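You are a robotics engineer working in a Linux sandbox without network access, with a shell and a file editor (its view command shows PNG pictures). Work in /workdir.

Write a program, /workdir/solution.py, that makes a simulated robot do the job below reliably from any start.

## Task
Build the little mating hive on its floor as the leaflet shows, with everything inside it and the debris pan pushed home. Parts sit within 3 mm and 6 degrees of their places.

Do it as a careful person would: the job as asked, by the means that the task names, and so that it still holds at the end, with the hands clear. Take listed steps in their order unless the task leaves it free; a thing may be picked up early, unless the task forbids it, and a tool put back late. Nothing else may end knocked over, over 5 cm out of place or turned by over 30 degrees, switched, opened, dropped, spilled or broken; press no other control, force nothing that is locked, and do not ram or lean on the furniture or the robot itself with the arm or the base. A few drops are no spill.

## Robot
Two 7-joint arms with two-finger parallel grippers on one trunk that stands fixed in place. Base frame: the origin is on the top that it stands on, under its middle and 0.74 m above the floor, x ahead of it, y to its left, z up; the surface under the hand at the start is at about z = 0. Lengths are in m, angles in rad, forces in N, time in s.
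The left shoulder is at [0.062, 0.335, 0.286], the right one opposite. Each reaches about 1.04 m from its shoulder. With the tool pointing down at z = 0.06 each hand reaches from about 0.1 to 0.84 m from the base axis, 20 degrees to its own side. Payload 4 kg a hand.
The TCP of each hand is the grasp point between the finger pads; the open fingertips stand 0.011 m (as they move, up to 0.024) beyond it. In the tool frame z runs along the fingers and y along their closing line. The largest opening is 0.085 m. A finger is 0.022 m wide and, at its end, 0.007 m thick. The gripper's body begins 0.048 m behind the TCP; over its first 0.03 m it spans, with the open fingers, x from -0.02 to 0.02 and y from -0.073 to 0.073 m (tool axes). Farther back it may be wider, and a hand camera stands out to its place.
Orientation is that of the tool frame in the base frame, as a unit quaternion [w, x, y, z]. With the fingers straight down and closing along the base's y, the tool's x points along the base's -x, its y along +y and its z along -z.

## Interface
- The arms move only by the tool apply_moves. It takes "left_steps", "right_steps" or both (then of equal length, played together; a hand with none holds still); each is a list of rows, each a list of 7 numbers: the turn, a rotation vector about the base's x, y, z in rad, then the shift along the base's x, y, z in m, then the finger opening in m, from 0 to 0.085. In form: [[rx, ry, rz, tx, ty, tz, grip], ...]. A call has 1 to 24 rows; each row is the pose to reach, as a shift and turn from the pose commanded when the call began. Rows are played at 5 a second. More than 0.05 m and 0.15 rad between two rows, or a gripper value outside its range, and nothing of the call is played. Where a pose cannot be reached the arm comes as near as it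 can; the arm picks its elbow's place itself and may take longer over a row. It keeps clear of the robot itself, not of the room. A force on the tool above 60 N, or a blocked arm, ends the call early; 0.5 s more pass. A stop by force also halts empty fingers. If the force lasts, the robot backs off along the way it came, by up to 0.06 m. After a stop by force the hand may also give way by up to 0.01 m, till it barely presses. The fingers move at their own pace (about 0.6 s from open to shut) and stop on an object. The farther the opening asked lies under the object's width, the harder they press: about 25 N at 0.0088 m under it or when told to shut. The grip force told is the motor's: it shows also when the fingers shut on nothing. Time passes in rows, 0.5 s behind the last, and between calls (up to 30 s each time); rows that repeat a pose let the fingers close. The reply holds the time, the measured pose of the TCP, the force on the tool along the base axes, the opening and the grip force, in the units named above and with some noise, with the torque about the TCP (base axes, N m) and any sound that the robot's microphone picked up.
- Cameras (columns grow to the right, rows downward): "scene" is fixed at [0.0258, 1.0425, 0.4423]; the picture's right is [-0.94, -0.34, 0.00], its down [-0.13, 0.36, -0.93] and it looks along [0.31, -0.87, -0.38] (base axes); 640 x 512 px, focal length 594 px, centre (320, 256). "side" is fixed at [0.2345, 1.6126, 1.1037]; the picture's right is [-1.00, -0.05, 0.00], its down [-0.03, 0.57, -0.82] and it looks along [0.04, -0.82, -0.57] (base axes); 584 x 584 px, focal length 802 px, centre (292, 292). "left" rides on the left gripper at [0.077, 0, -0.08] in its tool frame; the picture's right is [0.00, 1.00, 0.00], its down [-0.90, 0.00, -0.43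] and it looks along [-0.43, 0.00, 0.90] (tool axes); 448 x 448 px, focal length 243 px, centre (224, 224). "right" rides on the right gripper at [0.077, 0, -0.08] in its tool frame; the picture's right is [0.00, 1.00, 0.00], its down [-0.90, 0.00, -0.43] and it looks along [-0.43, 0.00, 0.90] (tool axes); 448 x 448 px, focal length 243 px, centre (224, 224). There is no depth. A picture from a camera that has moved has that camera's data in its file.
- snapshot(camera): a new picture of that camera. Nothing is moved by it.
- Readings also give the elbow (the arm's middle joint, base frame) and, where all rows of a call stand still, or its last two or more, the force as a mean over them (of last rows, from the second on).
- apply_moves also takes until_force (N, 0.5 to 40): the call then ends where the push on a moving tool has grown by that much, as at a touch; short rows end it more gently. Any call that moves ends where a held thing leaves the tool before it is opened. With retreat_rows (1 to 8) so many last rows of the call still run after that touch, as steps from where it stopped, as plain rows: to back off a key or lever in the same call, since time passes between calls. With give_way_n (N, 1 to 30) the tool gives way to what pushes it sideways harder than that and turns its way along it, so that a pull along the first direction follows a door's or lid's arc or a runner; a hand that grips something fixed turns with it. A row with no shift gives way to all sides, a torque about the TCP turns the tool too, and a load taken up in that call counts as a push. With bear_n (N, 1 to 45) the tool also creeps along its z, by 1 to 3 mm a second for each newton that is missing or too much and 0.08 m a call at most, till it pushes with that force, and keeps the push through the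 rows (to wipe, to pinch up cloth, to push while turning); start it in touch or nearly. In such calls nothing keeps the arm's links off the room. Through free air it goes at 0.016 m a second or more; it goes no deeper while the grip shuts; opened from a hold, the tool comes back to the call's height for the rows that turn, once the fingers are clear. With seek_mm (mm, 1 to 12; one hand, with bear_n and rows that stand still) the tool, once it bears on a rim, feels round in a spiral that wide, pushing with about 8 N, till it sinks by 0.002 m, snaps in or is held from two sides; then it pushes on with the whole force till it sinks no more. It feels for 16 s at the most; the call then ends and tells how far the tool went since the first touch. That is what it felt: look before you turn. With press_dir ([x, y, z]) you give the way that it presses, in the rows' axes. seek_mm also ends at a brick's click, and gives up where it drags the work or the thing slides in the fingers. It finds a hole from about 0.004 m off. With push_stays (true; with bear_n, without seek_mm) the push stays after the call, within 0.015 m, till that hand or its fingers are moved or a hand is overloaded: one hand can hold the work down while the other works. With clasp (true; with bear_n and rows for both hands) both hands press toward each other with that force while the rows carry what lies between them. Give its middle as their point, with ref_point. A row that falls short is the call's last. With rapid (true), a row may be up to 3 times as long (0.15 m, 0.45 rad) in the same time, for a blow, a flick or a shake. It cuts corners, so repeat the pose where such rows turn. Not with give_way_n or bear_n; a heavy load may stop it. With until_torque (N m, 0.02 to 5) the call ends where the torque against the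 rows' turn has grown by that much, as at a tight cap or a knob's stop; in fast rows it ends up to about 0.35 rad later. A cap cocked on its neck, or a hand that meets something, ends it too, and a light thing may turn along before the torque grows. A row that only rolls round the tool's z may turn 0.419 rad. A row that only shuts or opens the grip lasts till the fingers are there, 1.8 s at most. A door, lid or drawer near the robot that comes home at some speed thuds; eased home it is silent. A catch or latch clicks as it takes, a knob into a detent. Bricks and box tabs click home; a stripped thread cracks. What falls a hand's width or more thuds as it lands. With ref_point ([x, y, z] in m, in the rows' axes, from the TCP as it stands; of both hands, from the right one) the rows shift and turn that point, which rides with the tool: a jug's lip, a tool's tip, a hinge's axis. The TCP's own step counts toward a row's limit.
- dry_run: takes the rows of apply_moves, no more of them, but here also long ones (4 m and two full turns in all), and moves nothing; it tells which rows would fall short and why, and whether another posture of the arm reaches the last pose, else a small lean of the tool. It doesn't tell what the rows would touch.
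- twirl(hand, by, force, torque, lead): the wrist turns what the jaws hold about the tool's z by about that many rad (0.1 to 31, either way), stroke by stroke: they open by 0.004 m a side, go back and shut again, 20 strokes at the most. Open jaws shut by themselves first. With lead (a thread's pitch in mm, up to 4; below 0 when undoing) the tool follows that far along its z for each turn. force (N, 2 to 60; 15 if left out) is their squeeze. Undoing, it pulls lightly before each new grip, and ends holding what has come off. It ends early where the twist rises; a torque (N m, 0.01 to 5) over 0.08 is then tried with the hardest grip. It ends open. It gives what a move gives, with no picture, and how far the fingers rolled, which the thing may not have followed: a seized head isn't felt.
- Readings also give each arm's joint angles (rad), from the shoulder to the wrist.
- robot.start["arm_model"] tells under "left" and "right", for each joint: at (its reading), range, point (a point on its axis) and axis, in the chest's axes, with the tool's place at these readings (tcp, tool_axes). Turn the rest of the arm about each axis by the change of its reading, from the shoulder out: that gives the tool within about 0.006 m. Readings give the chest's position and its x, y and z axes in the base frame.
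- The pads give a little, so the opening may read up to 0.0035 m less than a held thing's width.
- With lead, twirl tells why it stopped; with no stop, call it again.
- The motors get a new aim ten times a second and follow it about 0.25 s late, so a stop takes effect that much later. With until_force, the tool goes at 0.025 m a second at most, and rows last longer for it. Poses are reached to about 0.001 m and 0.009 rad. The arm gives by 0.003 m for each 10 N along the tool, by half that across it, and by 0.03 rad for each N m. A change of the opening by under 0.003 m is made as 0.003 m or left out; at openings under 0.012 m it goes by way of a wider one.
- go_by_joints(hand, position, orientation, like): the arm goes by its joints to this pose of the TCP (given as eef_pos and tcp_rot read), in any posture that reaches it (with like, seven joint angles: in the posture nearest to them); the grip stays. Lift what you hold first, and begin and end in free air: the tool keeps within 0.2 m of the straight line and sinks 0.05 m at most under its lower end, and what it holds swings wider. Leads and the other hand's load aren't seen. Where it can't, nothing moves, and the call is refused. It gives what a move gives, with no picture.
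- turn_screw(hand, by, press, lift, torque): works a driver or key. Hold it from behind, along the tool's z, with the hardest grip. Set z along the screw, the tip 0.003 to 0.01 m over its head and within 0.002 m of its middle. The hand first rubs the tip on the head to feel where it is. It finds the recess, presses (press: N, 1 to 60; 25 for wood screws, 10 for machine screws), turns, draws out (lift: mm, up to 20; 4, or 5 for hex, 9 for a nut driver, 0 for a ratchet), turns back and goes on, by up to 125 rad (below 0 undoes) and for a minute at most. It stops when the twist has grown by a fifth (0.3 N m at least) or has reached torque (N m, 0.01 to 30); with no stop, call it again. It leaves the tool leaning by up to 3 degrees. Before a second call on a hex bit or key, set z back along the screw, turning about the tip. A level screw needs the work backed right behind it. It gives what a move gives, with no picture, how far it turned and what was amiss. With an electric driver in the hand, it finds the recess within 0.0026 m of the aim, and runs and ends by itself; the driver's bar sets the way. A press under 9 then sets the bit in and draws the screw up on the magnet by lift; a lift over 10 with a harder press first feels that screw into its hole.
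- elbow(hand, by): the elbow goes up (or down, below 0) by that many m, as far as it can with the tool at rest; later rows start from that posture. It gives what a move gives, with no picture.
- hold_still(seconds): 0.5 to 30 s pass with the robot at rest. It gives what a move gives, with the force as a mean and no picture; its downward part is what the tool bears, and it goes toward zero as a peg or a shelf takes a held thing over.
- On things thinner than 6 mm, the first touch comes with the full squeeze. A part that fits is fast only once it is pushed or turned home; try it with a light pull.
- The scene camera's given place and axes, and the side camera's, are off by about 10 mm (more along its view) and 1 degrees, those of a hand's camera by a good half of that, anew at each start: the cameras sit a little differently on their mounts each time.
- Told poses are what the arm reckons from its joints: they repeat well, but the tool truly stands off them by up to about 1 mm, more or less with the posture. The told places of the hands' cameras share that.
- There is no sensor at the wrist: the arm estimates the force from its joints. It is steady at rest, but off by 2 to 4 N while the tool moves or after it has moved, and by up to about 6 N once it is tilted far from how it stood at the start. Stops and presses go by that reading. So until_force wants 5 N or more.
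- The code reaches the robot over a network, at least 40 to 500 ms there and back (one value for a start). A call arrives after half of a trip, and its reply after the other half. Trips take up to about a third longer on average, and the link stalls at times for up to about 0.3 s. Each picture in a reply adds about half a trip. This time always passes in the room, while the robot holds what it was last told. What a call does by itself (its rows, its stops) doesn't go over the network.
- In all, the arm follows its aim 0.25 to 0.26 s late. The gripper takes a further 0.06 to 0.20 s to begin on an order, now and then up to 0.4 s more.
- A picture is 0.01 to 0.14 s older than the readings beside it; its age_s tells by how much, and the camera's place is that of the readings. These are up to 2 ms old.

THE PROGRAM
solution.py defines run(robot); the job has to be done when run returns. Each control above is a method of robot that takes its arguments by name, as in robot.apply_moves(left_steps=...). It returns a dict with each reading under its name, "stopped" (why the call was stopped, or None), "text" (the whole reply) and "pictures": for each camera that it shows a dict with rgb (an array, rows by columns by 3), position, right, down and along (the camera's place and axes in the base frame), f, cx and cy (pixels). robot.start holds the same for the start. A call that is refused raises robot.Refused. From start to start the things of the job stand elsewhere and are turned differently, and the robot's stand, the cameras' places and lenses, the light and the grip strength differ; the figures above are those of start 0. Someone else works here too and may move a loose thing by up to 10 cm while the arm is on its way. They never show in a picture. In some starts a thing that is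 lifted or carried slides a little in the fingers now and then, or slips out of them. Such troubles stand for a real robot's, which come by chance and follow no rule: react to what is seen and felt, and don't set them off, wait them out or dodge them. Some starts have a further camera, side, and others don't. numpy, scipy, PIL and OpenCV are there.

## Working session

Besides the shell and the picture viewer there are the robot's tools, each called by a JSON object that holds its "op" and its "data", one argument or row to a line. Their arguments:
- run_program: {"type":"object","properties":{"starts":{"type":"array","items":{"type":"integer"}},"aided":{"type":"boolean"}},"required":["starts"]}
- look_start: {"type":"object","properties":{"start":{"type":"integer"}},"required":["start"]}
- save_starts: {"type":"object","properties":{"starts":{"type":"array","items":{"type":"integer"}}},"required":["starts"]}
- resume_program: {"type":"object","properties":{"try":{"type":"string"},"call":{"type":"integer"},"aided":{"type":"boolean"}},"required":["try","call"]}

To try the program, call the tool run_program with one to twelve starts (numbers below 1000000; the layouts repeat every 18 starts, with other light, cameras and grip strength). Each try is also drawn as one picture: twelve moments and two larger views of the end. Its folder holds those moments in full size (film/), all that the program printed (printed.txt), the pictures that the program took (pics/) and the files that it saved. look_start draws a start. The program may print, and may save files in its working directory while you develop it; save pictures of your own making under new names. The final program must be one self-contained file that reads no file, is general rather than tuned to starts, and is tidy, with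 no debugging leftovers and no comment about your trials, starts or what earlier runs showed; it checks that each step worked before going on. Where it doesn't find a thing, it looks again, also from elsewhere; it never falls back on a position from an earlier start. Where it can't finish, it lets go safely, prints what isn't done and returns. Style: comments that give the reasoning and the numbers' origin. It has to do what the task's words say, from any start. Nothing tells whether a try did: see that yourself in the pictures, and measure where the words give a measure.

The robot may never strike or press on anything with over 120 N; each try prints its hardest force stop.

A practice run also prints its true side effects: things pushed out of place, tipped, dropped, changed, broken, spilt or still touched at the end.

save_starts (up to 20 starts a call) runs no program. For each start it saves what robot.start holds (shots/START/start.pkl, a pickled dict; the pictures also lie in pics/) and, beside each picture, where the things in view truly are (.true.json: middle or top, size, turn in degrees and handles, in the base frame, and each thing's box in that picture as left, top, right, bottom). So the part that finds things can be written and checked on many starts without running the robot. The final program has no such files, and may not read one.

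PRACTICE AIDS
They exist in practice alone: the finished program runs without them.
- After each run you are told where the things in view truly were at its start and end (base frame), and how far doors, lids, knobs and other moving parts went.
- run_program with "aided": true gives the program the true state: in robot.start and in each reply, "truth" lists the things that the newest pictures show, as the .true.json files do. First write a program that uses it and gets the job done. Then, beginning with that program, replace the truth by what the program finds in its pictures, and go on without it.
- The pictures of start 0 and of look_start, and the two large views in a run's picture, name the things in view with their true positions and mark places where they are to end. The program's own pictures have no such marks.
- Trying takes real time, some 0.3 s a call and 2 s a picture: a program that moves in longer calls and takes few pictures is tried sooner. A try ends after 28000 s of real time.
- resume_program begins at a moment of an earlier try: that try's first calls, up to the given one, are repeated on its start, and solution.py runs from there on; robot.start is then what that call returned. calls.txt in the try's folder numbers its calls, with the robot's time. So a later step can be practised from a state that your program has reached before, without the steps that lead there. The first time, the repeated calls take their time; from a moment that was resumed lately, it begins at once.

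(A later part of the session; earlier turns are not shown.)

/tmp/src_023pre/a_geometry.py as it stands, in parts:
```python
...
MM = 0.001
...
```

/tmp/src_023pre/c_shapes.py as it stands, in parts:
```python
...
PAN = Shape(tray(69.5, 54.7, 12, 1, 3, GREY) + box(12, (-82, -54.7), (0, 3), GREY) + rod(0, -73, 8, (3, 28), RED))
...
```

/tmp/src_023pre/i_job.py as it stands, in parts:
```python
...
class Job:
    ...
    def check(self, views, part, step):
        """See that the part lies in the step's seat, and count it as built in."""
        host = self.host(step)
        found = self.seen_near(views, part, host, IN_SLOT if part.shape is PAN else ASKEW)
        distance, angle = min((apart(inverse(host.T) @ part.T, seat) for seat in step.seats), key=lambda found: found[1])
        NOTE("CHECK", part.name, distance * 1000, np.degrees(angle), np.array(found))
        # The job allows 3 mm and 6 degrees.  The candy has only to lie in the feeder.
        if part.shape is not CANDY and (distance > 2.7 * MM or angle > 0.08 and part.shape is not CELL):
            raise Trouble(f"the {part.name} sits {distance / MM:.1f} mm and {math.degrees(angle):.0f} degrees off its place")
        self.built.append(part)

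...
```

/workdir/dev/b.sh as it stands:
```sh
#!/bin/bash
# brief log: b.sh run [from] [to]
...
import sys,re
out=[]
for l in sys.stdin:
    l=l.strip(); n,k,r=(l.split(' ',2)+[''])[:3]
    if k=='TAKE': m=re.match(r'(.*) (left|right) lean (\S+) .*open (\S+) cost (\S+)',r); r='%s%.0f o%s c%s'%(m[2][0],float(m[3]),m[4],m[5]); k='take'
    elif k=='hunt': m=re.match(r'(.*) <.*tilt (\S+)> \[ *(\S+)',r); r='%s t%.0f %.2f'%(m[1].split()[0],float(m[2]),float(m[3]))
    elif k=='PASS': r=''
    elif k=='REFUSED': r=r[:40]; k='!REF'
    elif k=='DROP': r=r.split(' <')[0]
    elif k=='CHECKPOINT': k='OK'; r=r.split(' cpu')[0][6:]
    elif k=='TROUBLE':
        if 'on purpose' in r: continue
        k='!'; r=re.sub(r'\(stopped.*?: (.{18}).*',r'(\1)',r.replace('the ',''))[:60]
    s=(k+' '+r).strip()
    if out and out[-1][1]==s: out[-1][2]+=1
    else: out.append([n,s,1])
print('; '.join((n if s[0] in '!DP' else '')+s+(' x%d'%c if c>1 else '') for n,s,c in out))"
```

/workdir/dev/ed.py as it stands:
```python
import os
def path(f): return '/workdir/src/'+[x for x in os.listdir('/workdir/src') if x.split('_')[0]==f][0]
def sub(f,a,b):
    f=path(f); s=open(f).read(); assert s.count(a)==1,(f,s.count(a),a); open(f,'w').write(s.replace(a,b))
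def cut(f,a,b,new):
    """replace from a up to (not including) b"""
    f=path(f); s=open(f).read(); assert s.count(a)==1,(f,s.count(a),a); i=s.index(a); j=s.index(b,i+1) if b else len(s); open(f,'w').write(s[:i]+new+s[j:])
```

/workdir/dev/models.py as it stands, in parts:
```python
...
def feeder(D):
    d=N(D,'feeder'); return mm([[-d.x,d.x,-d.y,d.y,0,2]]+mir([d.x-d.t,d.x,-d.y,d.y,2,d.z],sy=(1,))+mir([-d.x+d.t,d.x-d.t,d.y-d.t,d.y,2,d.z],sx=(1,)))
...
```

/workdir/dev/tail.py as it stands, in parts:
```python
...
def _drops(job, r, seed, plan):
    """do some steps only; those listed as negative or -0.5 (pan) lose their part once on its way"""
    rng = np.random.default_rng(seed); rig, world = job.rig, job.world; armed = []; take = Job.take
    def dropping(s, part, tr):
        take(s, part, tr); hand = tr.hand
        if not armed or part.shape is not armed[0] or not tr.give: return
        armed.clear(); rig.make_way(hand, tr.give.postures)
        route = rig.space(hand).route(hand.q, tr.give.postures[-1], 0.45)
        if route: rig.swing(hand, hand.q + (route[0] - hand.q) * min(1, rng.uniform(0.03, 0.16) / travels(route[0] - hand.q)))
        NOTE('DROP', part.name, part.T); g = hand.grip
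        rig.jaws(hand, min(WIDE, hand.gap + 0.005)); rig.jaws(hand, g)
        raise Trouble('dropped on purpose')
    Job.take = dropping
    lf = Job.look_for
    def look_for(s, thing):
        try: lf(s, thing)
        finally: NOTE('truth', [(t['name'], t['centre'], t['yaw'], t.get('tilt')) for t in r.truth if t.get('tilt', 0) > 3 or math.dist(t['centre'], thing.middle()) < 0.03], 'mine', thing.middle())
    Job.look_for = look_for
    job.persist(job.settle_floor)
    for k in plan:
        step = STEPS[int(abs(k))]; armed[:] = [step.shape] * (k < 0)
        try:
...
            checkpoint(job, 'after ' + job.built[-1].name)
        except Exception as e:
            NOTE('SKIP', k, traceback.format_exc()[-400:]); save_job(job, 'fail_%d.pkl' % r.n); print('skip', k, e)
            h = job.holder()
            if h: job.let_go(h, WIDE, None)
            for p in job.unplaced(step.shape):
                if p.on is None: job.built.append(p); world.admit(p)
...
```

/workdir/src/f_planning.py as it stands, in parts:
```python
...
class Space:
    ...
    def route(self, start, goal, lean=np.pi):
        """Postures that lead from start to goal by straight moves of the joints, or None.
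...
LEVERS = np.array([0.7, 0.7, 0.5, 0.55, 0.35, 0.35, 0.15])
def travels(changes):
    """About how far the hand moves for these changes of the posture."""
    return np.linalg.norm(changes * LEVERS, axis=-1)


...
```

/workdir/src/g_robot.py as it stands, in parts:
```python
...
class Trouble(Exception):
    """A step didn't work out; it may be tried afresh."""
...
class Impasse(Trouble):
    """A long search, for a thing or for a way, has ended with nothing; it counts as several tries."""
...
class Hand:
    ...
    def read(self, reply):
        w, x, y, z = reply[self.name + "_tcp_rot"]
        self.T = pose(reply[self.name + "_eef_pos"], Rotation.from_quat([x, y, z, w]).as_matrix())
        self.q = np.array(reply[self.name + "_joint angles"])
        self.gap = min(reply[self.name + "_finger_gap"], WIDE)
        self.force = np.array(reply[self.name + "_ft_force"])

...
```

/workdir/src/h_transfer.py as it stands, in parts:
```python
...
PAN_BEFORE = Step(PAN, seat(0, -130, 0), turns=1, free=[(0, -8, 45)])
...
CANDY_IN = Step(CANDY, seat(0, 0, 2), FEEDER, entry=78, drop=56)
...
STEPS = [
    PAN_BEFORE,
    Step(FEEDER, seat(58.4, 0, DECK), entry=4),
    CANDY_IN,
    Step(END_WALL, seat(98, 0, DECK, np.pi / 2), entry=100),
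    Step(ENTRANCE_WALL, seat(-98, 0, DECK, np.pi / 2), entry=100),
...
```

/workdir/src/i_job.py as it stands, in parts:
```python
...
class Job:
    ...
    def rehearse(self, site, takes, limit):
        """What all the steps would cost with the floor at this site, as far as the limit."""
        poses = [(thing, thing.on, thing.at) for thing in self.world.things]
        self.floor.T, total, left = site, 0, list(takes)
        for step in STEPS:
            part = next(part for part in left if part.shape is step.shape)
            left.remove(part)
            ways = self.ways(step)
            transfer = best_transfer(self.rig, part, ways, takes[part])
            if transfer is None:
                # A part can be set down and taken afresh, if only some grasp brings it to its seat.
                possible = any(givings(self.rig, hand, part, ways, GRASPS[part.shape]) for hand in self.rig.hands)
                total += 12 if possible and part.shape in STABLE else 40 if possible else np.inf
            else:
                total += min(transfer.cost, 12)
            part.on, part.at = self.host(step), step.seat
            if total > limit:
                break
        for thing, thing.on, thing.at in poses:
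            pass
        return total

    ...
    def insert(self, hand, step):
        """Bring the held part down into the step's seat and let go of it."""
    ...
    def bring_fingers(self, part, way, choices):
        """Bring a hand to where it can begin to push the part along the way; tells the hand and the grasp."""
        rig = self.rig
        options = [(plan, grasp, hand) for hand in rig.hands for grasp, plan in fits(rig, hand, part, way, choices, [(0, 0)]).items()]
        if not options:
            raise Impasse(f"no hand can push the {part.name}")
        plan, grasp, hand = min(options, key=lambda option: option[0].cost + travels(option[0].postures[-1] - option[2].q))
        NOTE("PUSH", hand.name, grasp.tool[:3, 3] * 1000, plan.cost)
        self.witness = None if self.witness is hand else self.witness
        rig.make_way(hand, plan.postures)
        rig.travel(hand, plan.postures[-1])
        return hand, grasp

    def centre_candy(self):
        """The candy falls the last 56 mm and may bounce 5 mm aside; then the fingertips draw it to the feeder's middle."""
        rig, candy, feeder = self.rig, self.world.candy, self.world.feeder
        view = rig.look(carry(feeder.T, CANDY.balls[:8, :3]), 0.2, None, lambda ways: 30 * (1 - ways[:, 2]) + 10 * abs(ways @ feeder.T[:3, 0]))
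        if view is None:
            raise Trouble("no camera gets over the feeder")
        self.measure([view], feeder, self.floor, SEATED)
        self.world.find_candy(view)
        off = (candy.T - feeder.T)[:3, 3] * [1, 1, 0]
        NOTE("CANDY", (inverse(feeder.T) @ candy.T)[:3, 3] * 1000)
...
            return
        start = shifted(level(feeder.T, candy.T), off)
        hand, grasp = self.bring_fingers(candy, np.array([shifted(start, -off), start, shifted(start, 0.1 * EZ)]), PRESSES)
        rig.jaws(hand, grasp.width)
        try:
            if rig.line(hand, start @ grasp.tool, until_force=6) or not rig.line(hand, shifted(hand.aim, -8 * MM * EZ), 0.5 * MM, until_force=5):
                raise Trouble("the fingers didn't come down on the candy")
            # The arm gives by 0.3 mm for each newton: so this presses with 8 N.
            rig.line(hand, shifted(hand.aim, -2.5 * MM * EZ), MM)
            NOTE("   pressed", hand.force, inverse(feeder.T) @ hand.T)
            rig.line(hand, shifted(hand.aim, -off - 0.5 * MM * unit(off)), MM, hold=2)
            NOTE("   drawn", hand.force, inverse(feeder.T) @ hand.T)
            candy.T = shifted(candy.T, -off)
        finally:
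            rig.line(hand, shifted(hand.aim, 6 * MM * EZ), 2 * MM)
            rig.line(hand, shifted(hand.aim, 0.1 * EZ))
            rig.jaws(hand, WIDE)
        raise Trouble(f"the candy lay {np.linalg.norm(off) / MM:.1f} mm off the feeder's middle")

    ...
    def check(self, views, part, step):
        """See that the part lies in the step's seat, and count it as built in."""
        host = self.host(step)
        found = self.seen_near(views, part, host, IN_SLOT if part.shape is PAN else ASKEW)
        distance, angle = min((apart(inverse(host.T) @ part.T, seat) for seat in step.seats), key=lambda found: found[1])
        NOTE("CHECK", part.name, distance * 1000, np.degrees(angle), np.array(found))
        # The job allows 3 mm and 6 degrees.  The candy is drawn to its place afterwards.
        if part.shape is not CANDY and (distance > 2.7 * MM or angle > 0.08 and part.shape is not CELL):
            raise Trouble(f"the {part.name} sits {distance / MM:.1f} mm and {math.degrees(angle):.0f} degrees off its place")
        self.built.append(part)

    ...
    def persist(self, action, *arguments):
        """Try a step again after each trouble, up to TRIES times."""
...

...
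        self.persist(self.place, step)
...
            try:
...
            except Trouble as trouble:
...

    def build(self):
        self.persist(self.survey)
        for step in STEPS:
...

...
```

```bash
cd /workdir; python3 - <<'E'
import sys; sys.path.insert(0,'dev')
from ed import *
sub('i','''        self.persist(self.place_pan)
        for step in STEPS[1:]:
            self.persist(self.place, step)
''','''        for step in STEPS:
            self.carry_out(step)
''')
sub('i','''    def build(self):''','''    def carry_out(self, step):
        if step is PAN_BEFORE:
            return self.persist(self.place_pan)
        self.persist(self.place, step)
        if step is CANDY_IN:
            try:
                self.persist(self.centre_candy)
            except Trouble as trouble:
                # That is no reason to leave the rest unbuilt.
                print(f"The candy may lie over 3 mm aside in the feeder: {trouble}.")

    def build(self):''')
sub('i','if np.linalg.norm(off) < 1.8 * MM:','if np.linalg.norm(off) < 1.6 * MM:')
sub('i','raise Trouble(f"no hand can push the','raise Impasse(f"no hand can push the')
sub('i','The candy has only to lie in the feeder.','The candy is drawn to its place afterwards.')
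s=open('dev/tail.py').read()
s=s.replace("job.persist(job.place_pan) if step.shape is PAN else job.persist(job.place, step)","job.carry_out(step)").replace("np.linalg.norm((route[0] - hand.q) * LEVERS)","travels(route[0] - hand.q)")
open('dev/tail.py','w').write(s)
E
sed -i 's/TROUBLE|DROP/TROUBLE|CANDY|DROP/' dev/b.sh; echo "{'upto':15}" > dev/cfg.txt; dev/mk.sh dev/tail.py; grep -n "def centre_candy" -A34 src/i_job.py
```

```text
3199 solution.py
501:    def centre_candy(self):
502-        """The candy falls the last 56 mm and may bounce 5 mm aside; then the fingertips draw it to the feeder's middle."""
503-        rig, candy, feeder = self.rig, self.world.candy, self.world.feeder
504-        view = rig.look(carry(feeder.T, CANDY.balls[:8, :3]), 0.2, None, lambda ways: 30 * (1 - ways[:, 2]) + 10 * abs(ways @ feeder.T[:3, 0]))
505-        if view is None:
506-            raise Trouble("no camera gets over the feeder")
507-        self.measure([view], feeder, self.floor, SEATED)
508-        self.world.find_candy(view)
509-        off = (candy.T - feeder.T)[:3, 3] * [1, 1, 0]
510-        NOTE("CANDY", (inverse(feeder.T) @ candy.T)[:3, 3] * 1000)
511-        if np.linalg.norm(off) < 1.6 * MM:
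512-            return
513-        start = shifted(level(feeder.T, candy.T), off)
514-        hand, grasp = self.bring_fingers(candy, np.array([shifted(start, -off), start, shifted(start, 0.1 * EZ)]), PRESSES)
515-        rig.jaws(hand, grasp.width)
516-        try:
517-            if rig.line(hand, start @ grasp.tool, until_force=6) or not rig.line(hand, shifted(hand.aim, -8 * MM * EZ), 0.5 * MM, until_force=5):
518-                raise Trouble("the fingers didn't come down on the candy")
519-            # The arm gives by 0.3 mm for each newton: so this presses with 8 N.
520-            rig.line(hand, shifted(hand.aim, -2.5 * MM * EZ), MM)
521-            NOTE("   pressed", hand.force, inverse(feeder.T) @ hand.T)
522-            rig.line(hand, shifted(hand.aim, -off - 0.5 * MM * unit(off)), MM, hold=2)
523-            NOTE("   drawn", hand.force, inverse(feeder.T) @ hand.T)
524-            candy.T = shifted(candy.T, -off)
525-        finally:
526-            rig.line(hand, shifted(hand.aim, 6 * MM * EZ), 2 * MM)
527-            rig.line(hand, shifted(hand.aim, 0.1 * EZ))
528-            rig.jaws(hand, WIDE)
529-        raise Trouble(f"the candy lay {np.linalg.norm(off) / MM:.1f} mm off the feeder's middle")
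530-
531-    # ---- The pan ----
532-
533-    def pan_within(self, side, angle, nearest, farthest):
534-        """Whether the pan lies this well in line with its slot, with its nose between these depths in it."""
535-        at = inverse(self.floor.T) @ self.world.pan.T
```

{"op": "run_program", "data": {
  "starts": [8,10,11,15,16,20,24],
  "aided": true
}}

```text
start 8: the program ran to its end; ended at 2428 s after 1109 calls; force stops 0; side effects: none; picture: runs/026_start8/film.png
truly, at the start (base frame, m): hive floor middle [0.26, -0.338, 0.067], turned -158.0 degrees; debris pan middle [0.487, -0.3, 0.014], turned -90.0 degrees; notched side wall middle [0.187, -0.028, 0.058], turned -98.0 degrees; notched side wall middle [0.231, -0.034, 0.058], turned -98.0 degrees; entrance wall middle [0.1, -0.015, 0.058], turned -98.0 degrees; end wall middle [0.144, -0.021, 0.058], turned -98.0 degrees; wax frame middle [0.315, -0.586, 0.051], turned -83.0 degrees; wax frame middle [0.31, -0.54, 0.051], turned -83.0 degrees; wax frame middle [0.305, -0.495, 0.051], turned -83.0 degrees; queen excluder middle [0.321, -0.632, 0.057], turned -83.0 degrees; feeder middle [0.447, -0.553, 0.04], turned -27.0 degrees; bee candy middle [0.116, -0.662, 0.017], turned -138.0 degrees; crown board middle [0.464, 0.088, 0.011], turned 99.0 degrees; queen cell middle [0.292, -0.117, 0.022], turned 110.0 degrees; entrance block middle [0.296, 0.207, 0.012], turned 86.0 degrees; hive roof middle [0.303, -0.809, 0.029], turned -76.0 degrees
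truly, at the end (base frame, m): hive floor middle [0.294, -0.255, 0.067], turned 105.0 degrees; debris pan middle [0.311, -0.233, 0.018], turned 104.0 degrees; notched side wall middle [0.346, -0.225, 0.076], turned 104.0 degrees; notched side wall middle [0.234, -0.254, 0.076], turned 105.0 degrees; entrance wall middle [0.314, -0.333, 0.076], turned -165.0 degrees; end wall middle [0.265, -0.144, 0.076], turned 15.0 degrees; wax frame middle [0.306, -0.303, 0.082], turned -76.0 degrees; wax frame middle [0.298, -0.27, 0.082], turned 105.0 degrees; wax frame middle [0.29, -0.239, 0.082], turned -75.0 degrees; queen excluder middle [0.285, -0.216, 0.076], turned -75.0 degrees; feeder middle [0.276, -0.183, 0.066], turned 104.0 degrees; bee candy middle [0.278, -0.183, 0.047], turned -75.0 degrees; crown board middle [0.464, 0.088, 0.011], turned 99.0 degrees; queen cell middle [0.292, -0.117, 0.022], turned 110.0 degrees; entrance block middle [0.317, -0.346, 0.038], turned -76.0 degrees; hive roof middle [0.303, -0.809, 0.029], turned -76.0 degrees
FAILED no hand can bring the frame to its place

start 10: the program ran to its end; ended at 6327 s after 3109 calls; force stops 0; side effects: none; picture: runs/026_start10/film.png
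truly, at the start (base frame, m): hive floor middle [0.236, 0.016, 0.067], turned -141.0 degrees; debris pan middle [0.487, 0.04, 0.014], turned 3.0 degrees; notched side wall middle [0.277, 0.282, 0.058], turned -91.0 degrees; notched side wall middle [0.321, 0.281, 0.058], turned -91.0 degrees; entrance wall middle [0.189, 0.283, 0.058], turned -91.0 degrees; end wall middle [0.233, 0.282, 0.058], turned -91.0 degrees; wax frame middle [0.197, -0.307, 0.051], turned -85.0 degrees; wax frame middle [0.193, -0.261, 0.051], turned -85.0 degrees; wax frame middle [0.189, -0.215, 0.051], turned -85.0 degrees; queen excluder middle [0.201, -0.353, 0.057], turned -85.0 degrees; feeder middle [0.382, -0.182, 0.04], turned 114.0 degrees; bee candy middle [0.067, -0.564, 0.017], turned -166.0 degrees; crown board middle [0.322, 0.558, 0.011], turned -8.0 degrees; queen cell middle [0.034, 0.425, 0.022], turned 92.0 degrees; entrance block middle [0.402, 0.349, 0.012], turned -89.0 degrees; hive roof middle [0.469, -0.485, 0.029], turned 65.0 degrees
truly, at the end (base frame, m): hive floor middle [0.24, 0.012, 0.067], turned -142.0 degrees; debris pan middle [0.213, 0.019, 0.018], turned -142.0 degrees; notched side wall middle [0.192, 0.047, 0.076], turned -142.0 degrees; notched side wall middle [0.263, -0.045, 0.076], turned -142.0 degrees; entrance wall middle [0.305, 0.061, 0.076], turned 128.0 degrees; end wall middle [0.15, -0.058, 0.076], turned 128.0 degrees; wax frame middle [0.279, 0.042, 0.082], turned -143.0 degrees; wax frame middle [0.254, 0.022, 0.082], turned -143.0 degrees; wax frame middle [0.227, 0.002, 0.082], turned -142.0 degrees; queen excluder middle [0.208, -0.012, 0.076], turned 38.0 degrees; feeder middle [0.181, -0.034, 0.066], turned 37.0 degrees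; bee candy middle [0.181, -0.033, 0.047], turned 40.0 degrees; crown board middle [0.227, 0.002, 0.137], turned 38.0 degrees; queen cell middle [0.372, -0.148, 0.022], turned -179.0 degrees; entrance block middle [0.314, 0.069, 0.038], turned -142.0 degrees; hive roof middle [0.469, -0.485, 0.029], turned 65.0 degrees
FAILED the queen cell won't go in

start 11: the program ran to its end; ended at 1796 s after 932 calls; force stops 0; side effects: none; picture: runs/026_start11/film.png
truly, at the start (base frame, m): hive floor middle [0.445, 0.285, 0.067], turned 99.0 degrees; debris pan middle [0.673, -0.066, 0.014], turned 168.0 degrees; notched side wall middle [0.706, 0.154, 0.058], turned 155.0 degrees; notched side wall middle [0.687, 0.115, 0.058], turned 155.0 degrees; entrance wall middle [0.743, 0.234, 0.058], turned 155.0 degrees; end wall middle [0.724, 0.194, 0.058], turned 155.0 degrees; wax frame middle [0.222, 0.188, 0.051], turned -174.0 degrees; wax frame middle [0.268, 0.193, 0.051], turned -174.0 degrees; wax frame middle [0.314, 0.198, 0.051], turned -174.0 degrees; queen excluder middle [0.177, 0.182, 0.057], turned -174.0 degrees; feeder middle [0.048, 0.182, 0.04], turned 38.0 degrees; bee candy middle [-0.002, -0.112, 0.017], turned -152.0 degrees; crown board middle [0.99, -0.007, 0.011], turned 134.0 degrees; queen cell middle [0.975, 0.323, 0.022], turned -171.0 degrees; entrance block middle [1.048, 0.286, 0.012], turned 61.0 degrees; hive roof middle [0.202, -0.038, 0.029], turned 98.0 degrees
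truly, at the end (base frame, m): hive floor middle [0.445, 0.285, 0.067], turned 99.0 degrees; debris pan middle [0.465, 0.304, 0.018], turned 99.0 degrees; notched side wall middle [0.499, 0.311, 0.076], turned 99.0 degrees; notched side wall middle [0.385, 0.293, 0.076], turned 99.0 degrees; entrance wall middle [0.458, 0.205, 0.076], turned 9.0 degrees; end wall middle [0.427, 0.399, 0.076], turned -171.0 degrees; wax frame middle [0.453, 0.237, 0.082], turned -81.0 degrees; wax frame middle [0.447, 0.27, 0.082], turned -81.0 degrees; wax frame middle [0.443, 0.301, 0.082], turned -81.0 degrees; queen excluder middle [0.438, 0.325, 0.076], turned 99.0 degrees; feeder middle [0.433, 0.359, 0.066], turned 99.0 degrees; bee candy middle [0.433, 0.36, 0.047], turned -85.0 degrees; crown board middle [0.443, 0.302, 0.137], turned 99.0 degrees; queen cell middle [0.451, 0.253, 0.124], turned -74.0 degrees; entrance block middle [0.46, 0.193, 0.038], turned -81.0 degrees; hive roof middle [0.442, 0.304, 0.147], turned -81.0 degrees
DONE 15

start 15: the program ran to its end; ended at 1922 s after 935 calls; force stops 0; side effects: none; picture: runs/026_start15/film.png
truly, at the start (base frame, m): hive floor middle [0.177, -0.004, 0.067], turned -73.0 degrees; debris pan middle [0.372, -0.019, 0.014], turned -93.0 degrees; notched side wall middle [0.249, 0.317, 0.058], turned -94.0 degrees; notched side wall middle [0.292, 0.313, 0.058], turned -94.0 degrees; entrance wall middle [0.161, 0.323, 0.058], turned -94.0 degrees; end wall middle [0.205, 0.32, 0.058], turned -94.0 degrees; wax frame middle [0.186, -0.296, 0.051], turned -90.0 degrees; wax frame middle [0.186, -0.25, 0.051], turned -90.0 degrees; wax frame middle [0.186, -0.204, 0.051], turned -90.0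 degrees; queen excluder middle [0.187, -0.342, 0.057], turned -90.0 degrees; feeder middle [-0.008, -0.472, 0.04], turned -75.0 degrees; bee candy middle [0.212, -0.459, 0.017], turned -4.0 degrees; crown board middle [0.251, 0.558, 0.011], turned -177.0 degrees; queen cell middle [0.467, 0.324, 0.022], turned -80.0 degrees; entrance block middle [-0.059, 0.434, 0.012], turned -51.0 degrees; hive roof middle [0.362, -0.467, 0.029], turned 90.0 degrees
truly, at the end (base frame, m): hive floor middle [0.333, 0.148, 0.067], turned 15.0 degrees; debris pan middle [0.355, 0.131, 0.018], turned 15.0 degrees; notched side wall middle [0.363, 0.097, 0.076], turned 15.0 degrees; notched side wall middle [0.334, 0.209, 0.076], turned 15.0 degrees; entrance wall middle [0.254, 0.127, 0.076], turned -75.0 degrees; end wall middle [0.444, 0.177, 0.076], turned -75.0 degrees; wax frame middle [0.285, 0.136, 0.082], turned -165.0 degrees; wax frame middle [0.317, 0.143, 0.082], turned -166.0 degrees; wax frame middle [0.348, 0.152, 0.082], turned -165.0 degrees; queen excluder middle [0.372, 0.158, 0.076], turned -165.0 degrees; feeder middle [0.405, 0.169, 0.066], turned 15.0 degrees; bee candy middle [0.406, 0.168, 0.047], turned 15.0 degrees; crown board middle [0.348, 0.152, 0.137], turned 15.0 degrees; queen cell middle [0.3, 0.139, 0.124], turned 117.0 degrees; entrance block middle [0.242, 0.124, 0.038], turned 15.0 degrees; hive roof middle [0.349, 0.151, 0.147], turned 15.0 degrees
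DONE 15

start 16: the program ran to its end; ended at 1585 s after 837 calls; force stops 0; side effects: none; picture: runs/026_start16/film.png
truly, at the start (base frame, m): hive floor middle [0.37, -0.214, 0.067], turned 15.0 degrees; debris pan middle [0.461, 0.022, 0.014], turned -114.0 degrees; notched side wall middle [0.113, -0.132, 0.058], turned 0.0 degrees; notched side wall middle [0.113, -0.088, 0.058], turned 0.0 degrees; entrance wall middle [0.113, -0.22, 0.058], turned 0.0 degrees; end wall middle [0.113, -0.176, 0.058], turned 0.0 degrees; wax frame middle [0.717, -0.182, 0.051], turned -12.0 degrees; wax frame middle [0.672, -0.173, 0.051], turned -12.0 degrees; wax frame middle [0.627, -0.163, 0.051], turned -12.0 degrees; queen excluder middle [0.762, -0.191, 0.057], turned -12.0 degrees; feeder middle [0.706, 0.012, 0.04], turned -60.0 degrees; bee candy middle [0.821, -0.32, 0.017], turned 101.0 degrees; crown board middle [0.211, 0.053, 0.011], turned 10.0 degrees; queen cell middle [-0.082, -0.117, 0.022], turned -71.0 degrees; entrance block middle [-0.214, -0.247, 0.012], turned -82.0 degrees; hive roof middle [0.935, -0.026, 0.029], turned -79.0 degrees
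truly, at the end (base frame, m): hive floor middle [0.369, -0.212, 0.067], turned 15.0 degrees; debris pan middle [0.39, -0.23, 0.018], turned 15.0 degrees; notched side wall middle [0.37, -0.152, 0.076], turned 15.0 degrees; notched side wall middle [0.4, -0.264, 0.076], turned 15.0 degrees; entrance wall middle [0.291, -0.233, 0.076], turned -75.0 degrees; end wall middle [0.48, -0.183, 0.076], turned 105.0 degrees; wax frame middle [0.321, -0.224, 0.082], turned -165.0 degrees; wax frame middle [0.353, -0.217, 0.082], turned -165.0 degrees; wax frame middle [0.385, -0.208, 0.082], turned -165.0 degrees; queen excluder middle [0.409, -0.202, 0.076], turned -165.0 degrees; feeder middle [0.442, -0.193, 0.066], turned -165.0 degrees; bee candy middle [0.444, -0.192, 0.047], turned 15.0 degrees; crown board middle [0.385, -0.207, 0.137], turned 15.0 degrees; queen cell middle [0.337, -0.22, 0.124], turned 7.0 degrees; entrance block middle [0.279, -0.235, 0.038], turned 15.0 degrees; hive roof middle [0.385, -0.209, 0.147], turned -165.0 degrees
DONE 15

start 20: the program ran to its end; ended at 5235 s after 2758 calls; force stops 0; side effects: none; picture: runs/026_start20/film.png
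truly, at the start (base frame, m): hive floor middle [0.217, 0.03, 0.067], turned 172.0 degrees; debris pan middle [0.433, 0.214, 0.014], turned -5.0 degrees; notched side wall middle [0.262, 0.276, 0.058], turned -94.0 degrees; notched side wall middle [0.305, 0.272, 0.058], turned -94.0 degrees; entrance wall middle [0.174, 0.282, 0.058], turned -94.0 degrees; end wall middle [0.218, 0.279, 0.058], turned -94.0 degrees; wax frame middle [0.261, -0.216, 0.051], turned -78.0 degrees; wax frame middle [0.251, -0.171, 0.051], turned -78.0 degrees; wax frame middle [0.241, -0.126, 0.051], turned -78.0 degrees; queen excluder middle [0.271, -0.261, 0.057], turned -78.0 degrees; feeder middle [0.195, -0.509, 0.04], turned -108.0 degrees; bee candy middle [0.261, -0.407, 0.017], turned 70.0 degrees; crown board middle [0.372, 0.547, 0.011], turned -42.0 degrees; queen cell middle [0.435, 0.392, 0.022], turned 7.0 degrees; entrance block middle [0.051, 0.443, 0.012], turned -59.0 degrees; hive roof middle [0.472, -0.459, 0.029], turned 96.0 degrees
truly, at the end (base frame, m): hive floor middle [0.364, -0.009, 0.067], turned 150.0 degrees; debris pan middle [0.361, 0.018, 0.018], turned 150.0 degrees; notched side wall middle [0.321, -0.051, 0.076], turned 150.0 degrees; notched side wall middle [0.379, 0.049, 0.076], turned 150.0 degrees; entrance wall middle [0.435, -0.05, 0.076], turned 60.0 degrees; end wall middle [0.265, 0.048, 0.076], turned -120.0 degrees; wax frame middle [0.407, -0.034, 0.082], turned -30.0 degrees; wax frame middle [0.379, -0.018, 0.082], turned -30.0 degrees; wax frame middle [0.35, -0.002, 0.082], turned -30.0 degrees; queen excluder middle [0.329, 0.011, 0.076], turned 150.0 degrees; feeder middle [0.3, 0.028, 0.066], turned 150.0 degrees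; bee candy middle [0.3, 0.028, 0.047], turned -30.0 degrees; crown board middle [0.35, -0.001, 0.137], turned -30.0 degrees; queen cell middle [0.454, 0.134, 0.008], turned 152.0 degrees; entrance block middle [0.445, -0.056, 0.038], turned 150.0 degrees; hive roof middle [0.472, -0.459, 0.029], turned 96.0 degrees
FAILED the queen cell isn't where it was

start 24: the program ran to its end; ended at 1542 s after 831 calls; force stops 0; side effects: none; picture: runs/026_start24/film.png
truly, at the start (base frame, m): hive floor middle [0.126, 0.176, 0.067], turned 171.0 degrees; debris pan middle [0.454, 0.246, 0.014], turned -19.0 degrees; notched side wall middle [0.293, 0.452, 0.058], turned -86.0 degrees; notched side wall middle [0.337, 0.455, 0.058], turned -86.0 degrees; entrance wall middle [0.205, 0.446, 0.058], turned -86.0 degrees; end wall middle [0.249, 0.449, 0.058], turned -86.0 degrees; wax frame middle [0.159, -0.077, 0.051], turned -91.0 degrees; wax frame middle [0.159, -0.031, 0.051], turned -91.0 degrees; wax frame middle [0.16, 0.015, 0.051], turned -91.0 degrees; queen excluder middle [0.158, -0.123, 0.057], turned -91.0 degrees; feeder middle [0.065, -0.205, 0.04], turned 83.0 degrees; bee candy middle [0.328, -0.125, 0.017], turned 13.0 degrees; crown board middle [0.345, 0.712, 0.011], turned 87.0 degrees; queen cell middle [0.521, 0.475, 0.022], turned -80.0 degrees; entrance block middle [0.088, 0.724, 0.012], turned 46.0 degrees; hive roof middle [0.437, -0.274, 0.029], turned 177.0 degrees
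truly, at the end (base frame, m): hive floor middle [0.409, 0.074, 0.067], turned 15.0 degrees; debris pan middle [0.43, 0.057, 0.018], turned 15.0 degrees; notched side wall middle [0.44, 0.022, 0.076], turned 15.0 degrees; notched side wall middle [0.409, 0.134, 0.076], turned 15.0 degrees; entrance wall middle [0.33, 0.053, 0.076], turned -75.0 degrees; end wall middle [0.52, 0.104, 0.076], turned -75.0 degrees; wax frame middle [0.424, 0.078, 0.082], turned -165.0 degrees; wax frame middle [0.392, 0.07, 0.082], turned 15.0 degrees; wax frame middle [0.361, 0.061, 0.082], turned 15.0 degrees; queen excluder middle [0.448, 0.085, 0.076], turned 15.0 degrees; feeder middle [0.48, 0.094, 0.066], turned -165.0 degrees; bee candy middle [0.48, 0.093, 0.047], turned -167.0 degrees; crown board middle [0.425, 0.078, 0.137], turned 15.0 degrees; queen cell middle [0.377, 0.066, 0.124], turned -59.0 degrees; entrance block middle [0.318, 0.05, 0.038], turned -165.0 degrees; hive roof middle [0.426, 0.079, 0.147], turned 15.0 degrees
DONE 15
```

```bash
cd /workdir; ls; ls runs | tail -20; wc -l src/*.py; cat dev/b.sh; cat dev/cfg.txt
```

```text
__pycache__
dev
pics
runs
shots
solution.py
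src
start0
022_start9
023_start10
023_start11
023_start12
023_start14
023_start15
023_start16
023_start3
023_start4
023_start7
023_start8
024_start12
025_start12
026_start10
026_start11
026_start15
026_start16
026_start20
026_start24
026_start8
   104 src/a_geometry.py
   115 src/b_arm.py
   289 src/c_shapes.py
   481 src/d_vision.py
   109 src/dd_hunt.py
   249 src/e_world.py
   317 src/f_planning.py
   260 src/g_robot.py
   257 src/h_transfer.py
   891 src/i_job.py
  3072 total
#!/bin/bash
# brief log: b.sh run [from] [to]
awk -v a=${2:-43} -v b=${3:-99999} '{n=substr($1,2)+0} n>=a && n<=b' /workdir/runs/$1/notes.txt | grep -E "^\[[0-9]+\] (TROUBLE|CANDY|DROP|PASS|TAKE|hunt|CHECKPOINT|REFUSED|Trace)" | python3 -c "
import sys,re
out=[]
for l in sys.stdin:
    l=l.strip(); n,k,r=(l.split(' ',2)+[''])[:3]
    if k=='TAKE': m=re.match(r'(.*) (left|right) lean (\S+) .*open (\S+) cost (\S+)',r); r='%s%.0f o%s c%s'%(m[2][0],float(m[3]),m[4],m[5]); k='take'
    elif k=='hunt': m=re.match(r'(.*) <.*tilt (\S+)> \[ *(\S+)',r); r='%s t%.0f %.2f'%(m[1].split()[0],float(m[2]),float(m[3]))
    elif k=='PASS': r=''
    elif k=='REFUSED': r=r[:40]; k='!REF'
    elif k=='DROP': r=r.split(' <')[0]
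    elif k=='CHECKPOINT': k='OK'; r=r.split(' cpu')[0][6:]
    elif k=='TROUBLE':
        if 'on purpose' in r: continue
        k='!'; r=re.sub(r'\(stopped.*?: (.{18}).*',r'(\1)',r.replace('the ',''))[:60]
    s=(k+' '+r).strip()
    if out and out[-1][1]==s: out[-1][2]+=1
    else: out.append([n,s,1])
print('; '.join((n if s[0] in '!DP' else '')+s+(' x%d'%c if c>1 else '') for n,s,c in out))"
{'upto':15}
```

```bash
cd /workdir; cat src/e_world.py
```

```text
# ----------------------------------------------------------------------------
# What is known of the table.
# ----------------------------------------------------------------------------
HALF_TURN = flat(0, 0, np.pi)
UPRIGHT = [np.eye(4)]


def lying(shape, *turns):
    """The poses in which the shape rests on the table after each of these turns (degrees)."""
    rotations = [turn(np.radians(vector)) for vector in turns]
    return [pose(-R @ shape.middle * [1, 1, 0] - EZ * (shape.edges[:, :3] @ R[2]).min(), R) for R in rotations]


# How far a thing may be off, as turns and shifts.  In the jaws it lies flat against the pads,
# but may slide down and turn between them; in a seat it keeps within the play of grooves or pegs,
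# unless it has been left sitting askew or high.
IN_JAWS = np.array([0.005, 0.08, 0.008, 0.8 * MM, 0.6 * MM, 3 * MM])
SEATED = np.array([0.005, 0.005, 0.005, 0.5 * MM, 0.5 * MM, 0.5 * MM])
IN_RACK = np.array([0.02, 0.02, 0.02, 2 * MM, 2 * MM, 0.5 * MM])
IN_SLOT = np.array([0.003, 0.003, 0.008, 0.7 * MM, 3 * MM, 0.4 * MM])
ASKEW = np.array([0.02, 0.02, 0.03, 2 * MM, 2 * MM, 3 * MM])
FALLEN = np.repeat([0.05, 3 * MM], 3)

# A thing whose pictures score this much is taken without trying other places.
SURE = 0.58
# How far a thing is looked for that someone has moved (by up to 0.1 m).
MOVED = 0.14
RESTS = {CELL: UPRIGHT + lying(CELL, (0, 76, 0)), BLOCK: UPRIGHT + lying(BLOCK, (0, 90, 0), (90, 0, 0))}


class World:
    """The things of the job; those that have been found make up the scene."""

    def __init__(self):
        def new(name, shape, at=np.eye(4), on=None):
            return Thing(name, shape, at, on)

        self.room = new("room", ROOM)
        self.leaflet, self.table = new("leaflet", LEAFLET, LEAN, self.room), new("table", TABLE, on=self.room)
        self.easel = new("easel", EASEL, on=self.room)
        self.floor, self.pan = new("floor", FLOOR), new("debris pan", PAN)
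        self.feeder, self.candy = new("feeder", FEEDER), new("candy", CANDY)
        self.block, self.crown = new("entrance block", BLOCK), new("crown board", CROWN)
        self.cell, self.roof = new("queen cell", CELL), new("roof", ROOF)
        self.stand = new("cell stand", CELL_STAND)
        # The racks hold their parts 44 and 46 mm apart, on a base 8 mm thick.
        self.wall_rack, self.frame_rack = new("wall rack", WALL_RACK), new("frame rack", FRAME_RACK)
        walls = zip(("entrance wall", "end wall", "side wall", "side wall"), (ENTRANCE_WALL, END_WALL, SIDE_WALL, SIDE_WALL))
        self.entrance_wall, self.end_wall, *self.side_walls = (
            new(name, shape, flat(0, (44 * i - 66) * MM, z=8 * MM), self.wall_rack) for i, (name, shape) in enumerate(walls))
        frames = zip(("frame", "frame", "frame", "excluder"), (FRAME, FRAME, FRAME, EXCLUDER))
        *self.frames, self.excluder = (
            new(name, shape, flat((46 * i - 69) * MM, 0, z=8 * MM), self.frame_rack) for i, (name, shape) in enumerate(frames))
        self.things = [thing for value in vars(self).values() for thing in np.atleast_1d(value)]
        # The arms also keep clear of what stands for the things that haven't been seen.
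        self.scene, self.unseen = [], []

    def on_table(self, places, margin=0.0):
        """Which places lie on the table, as far as that is known."""
        if self.room not in self.scene:
            return np.linalg.norm(places - [0.3, 0], axis=1) < 0.9
        local = carry(inverse(self.room.T), np.c_[places, np.zeros(len(places))])[:, :2]
        return ((local > TABLE.least[:2] + margin) & (local < TABLE.most[:2] - margin)).all(1)

    def forget(self, thing):
        self.scene = [other for other in self.scene if other not in family(thing, self.things)]

    def telling(self, thing):
        """What is looked for to find the thing: the racks' bases are of the table's colour,
        so their parts speak for them."""
        group = family(thing, self.things)
        return group if thing.shape in GRASPS else [member for member in group[1:] if member is not self.easel] or group

    def admit(self, thing):
        self.scene += [member for member in family(thing, self.things) if member is not self.table and member not in self.scene]

    def find(self, thing, views, near=None, first=False):
        """Search the views for the thing with what rides on it; if found, it joins the scene.

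        near is a place and a distance to keep to.  With first, it is first tried where it was.
        """
        def within(places):
            return self.on_table(places) & (near is None or np.linalg.norm(places - near[0][:2], axis=1) < near[1])

        was = thing.T
        self.forget(thing)
        best = self.confirm(thing, views, False) if first else 0
        best_pose = thing.T if best else was
        for rest in RESTS.get(thing.shape, UPRIGHT):
            if best > SURE:
                break
            thing.T = rest
            for rank, move in enumerate(likely_places(views, self.scene, self.telling(thing), within, 4)):
                thing.T = move @ rest
                score = self.confirm(thing, views) * (0.97 - 0.07 * rank)
                if score > best:
                    best, best_pose = score, thing.T
        thing.T = best_pose
        thing.turn_toward(was)
        if best > 0:
            self.admit(thing)
        return best > 0

    def confirm(self, thing, views, turning=True):
        """Fit the thing from where it is thought to be; zero if the pictures don't bear it out."""
        scene, telling = list(dict.fromkeys(self.scene + family(thing, self.things))), self.telling(thing)
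        views, free = sorted(views, key=lambda v: -v.worth(telling))[:4], {thing: standing(15 * MM, 0.2)}
        start, around = thing.T, np.linspace(-1, 1, 13) * (4 * MM + 0.08 * thing.shape.radius)

        def fitted(motion, carefully=False):
            thing.T = motion @ start
            with on_trial(views):
                if carefully:
                    careful_fit(views, scene, free, [telling])
                else:
                    fit(views, scene, free, telling, (20, 16, 12, 9, 7, 6) * (thing is self.room) + (4, 3, 2, 1.5, 1.5))
                return support(views, scene, telling), thing.T

        found, thing.T = best = fitted(np.eye(4))
        if found.score < GOOD and found.colours > 0.3 and thing is not self.room:
            thing.T = start
            motions = likely_motions(views, scene, telling, pose(thing.middle()), 0, 0, np.linspace(-0.2, 0.2, 21), around, around, 0)
            found, thing.T = best = max([best, *map(fitted, motions[:2])], key=lambda option: option[0])
            if 0.25 < found.score < GOOD:
                found, thing.T = max(best, fitted(thing.T @ inverse(start), True), key=lambda option: option[0])
        if turning and thing.shape in (CROWN, FLOOR):
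            self.orient(thing, views, scene)
        NOTE("confirm", thing.name, thing.T, found)
        # Where the table meets the dark walls, much of its edge doesn't show; in deep shade paint has to speak for a thing.
        enough = 0.3 if thing is self.room or not turning and found.colours > 0.9 and thing.shape in (CELL, BLOCK) else 0.45
        return found.score if found.edges > enough and found.colours > 0.3 and found.length > 25 else 0

    def square_room(self, views):
        """The leaflet stands up to 0.1 m off the table's middle and a little askew: so when
        the two have been found together, each is fitted by itself."""
        poses = []
        for thing in self.table, self.leaflet:
            motions = likely_motions(views, self.scene, [thing], self.room.T, 0, 0, np.arange(-0.18, 0.18, 0.012),
                                     np.arange(-54, 43, 6) * MM, np.arange(-132, 133, 6) * MM, 0)
            poses.append([*motions, np.eye(4)][0] @ level(self.room.T))
        self.room.T, self.easel.T = poses
        self.leaflet.T = self.easel.T @ LEAN

    def hunt(self, part, views, reach):
        """Search the views for a part that may lie any way within this reach; if found, it joins the scene, loose.

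        If only its colour is found, it is left there for the next search to start from.
        """
        def fitted(T, doubt=FALLEN, favour=1.0):
            part.T = T
            with on_trial(views):
                fit(views, scene, {part: doubt}, [part], (4, 3, 2.5, 2, 1.5, 1.5, 1.5))
                found = support(views, scene, [part])
            # Nothing floats.  Of two poses that fit, the one that accounts for more edges is right.
            if room_from_things(placed(part.T, shape.skin[:, :4] * [1, 1, 1, 0]), self.scene) > 8 * MM:
                found = Support(0, 0, 0, 0)
            merit = max(0, found.edges - 0.4) * found.length * found.colours * favour
            return (merit, hunt.scores(part.T[None], True)[0]), part.T, found

        def best():
            return max(options, key=lambda option: option[0])[1:]

        part.fix_to(None)
        self.forget(part)
        was, shape, scene = part.T, part.shape, self.scene + [part]
        hunt = Hunt(views, self.scene, shape, was, self.table)
        options = [fitted(T) for T in (was, *hunt.best(reach, True), *hunt.best(reach, False))]
        options += [fitted(T) for T in best()[0] @ shape.flips]
        # A part that seems to lie nearly flat on the table does so, unless that fits clearly worse.
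        options += [fitted(shape.rested(T), standing(3 * MM, 0.05), 1.15) for _, T, _ in options if not differ(shape.rested(T), T, 8 * MM, 0.2)]
        T, found = best()
        NOTE("hunt", part.name, T, np.array(found))
        part.T = T if found.colours > 0.6 else was
        if found.edges < FAIR or found.colours < 0.35 or found.length < 150:
            return False
        # A plain box is the same either way up.  The feeder's open end is told from its
        # bottom by the corners inside, of which 0.4 and more show where they are and under 0.2 where not.
        ways = T, T @ pose(2 * shape.middle, turn(EX * np.pi))
        if shape is FEEDER:
            insides = [support(views, self.scene + [lining], [lining]) for lining in (Thing("lining", LINING, way) for way in ways)]
            T = ways[np.argmax([(inside.edges - 0.25) * inside.length for inside in insides])]
        part.T = max(ways, key=lambda way: way[2, 2]) if len(shape.low) == 1 else T
        self.admit(part)
        return True

    def review(self, views, place, built):
        """See whether the parts round a place where something has fallen still stand as they did."""
        self.refresh(views, place, [])
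        for part in [thing for thing in self.scene if thing.shape in GRASPS and thing not in (self.floor, *built)]:
            carrier, at = part.on, part.at
            if math.dist(part.middle()[:2], place[:2]) > 0.25:
                continue
            with on_trial(views):
                fit(views, self.scene, {part: SEATED}, [part])
                found, part.at = support(views, self.scene, [part]), at
            if found.length > 200 and found.edges < SURE:
                was = part.T
                if not self.hunt(part, views, 0.2) or not differ(part.T, was, 2 * MM, 0.03):
                    part.on, part.at = carrier, at
                    self.admit(part)

    def follow(self, part, views, swing):
        """Look for a held part that may have slid by up to 36 mm and swung round the pads by up to this angle."""
        def fitted(motion):
            part.T = motion @ was
            with on_trial(views):
                careful_fit(views, self.scene, {part: IN_JAWS}, [[part]])
                return support(views, self.scene, [part]).score, part.T

        was, to_beat = part.T, support(views, self.scene, [part]).score + 0.1
        motions = likely_motions(views, self.scene, [part], part.pivot(), 0, np.arange(-swing, swing, 0.025), 0,
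                                 np.linspace(-4, 4, 5) * MM, 0, np.arange(-6, 37, 1.5) * MM)
        score, found = max(map(fitted, motions), key=lambda option: option[0], default=(0, was))
        NOTE("   wide", score, to_beat, apart(found, was))
        part.T = found if score > to_beat else was

    def find_candy(self, view):
        """Find the candy within its play in the feeder, from above.  Its edges are easily taken
        for the feeder's own, but its top is lighter than the gap all round, also in the shade."""
        rim = CANDY.edges[CANDY.edges[:, 2] > CANDY.most[2] - 0.1 * MM][::3]
        places = [flat(x * MM, y * MM, yaw, 2 * MM) for x in np.arange(-5, 5.1, 0.5) for y in np.arange(-7.5, 7.6, 0.5) for yaw in np.arange(-2, 3) * 0.03]
        to_camera = inverse(view.T) @ self.feeder.T @ np.array(places)
        inside, outside = (placed(to_camera, np.c_[rim[:, :3] + side * MM * unit(rim[:, 6:9] * [1, 1, 0]), rim[:, 9]])[..., :3] for side in (1, -1))
        steps_up = look_up(view.shades, view.pixels(inside))[..., 2] - look_up(view.shades, view.pixels(outside))[..., 2]
        shown = view.visible(inside.reshape(-1, 3), [self.feeder]).reshape(steps_up.shape)
        self.candy.T = self.feeder.T @ places[(np.tanh(steps_up) * shown).sum(1).argmax()]

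    def in_sight(self, thing, views):
        """The share of the thing's upper faces that the best of the views would show."""
        points = np.vstack([carry(t.T, t.shape.skin[t.shape.skin[:, 3:6] @ t.T[2, :3] > 0.4][::5, :3]) for t in self.telling(thing)])
        others = [other for other in self.scene if other not in family(thing, self.things)]
        return max(view.visible(carry(inverse(view.T), points), others).mean() for view in views)

    def refresh(self, views, place, but):
        """Bring up to date what else is in good sight near this place."""
        for thing in list(self.scene):
            if (thing.on is None and thing not in (self.room, *but) and math.dist(thing.middle(), place) < 0.3
                    and self.in_sight(thing, views) > 0.8):
                self.find(thing, views, (thing.middle(), MOVED), True)
                self.admit(thing)

    def orient(self, thing, views, scene):
        """Of the two ways round that a nearly symmetric thing may stand, take the one that fits."""
        ways, scores = (thing.T, thing.T @ HALF_TURN), []
        for thing.T in ways:
            scores.append(support(views, scene, [thing]).edges)
        thing.T = ways[np.argmax(scores)]
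def NOTE(*a): pass
```

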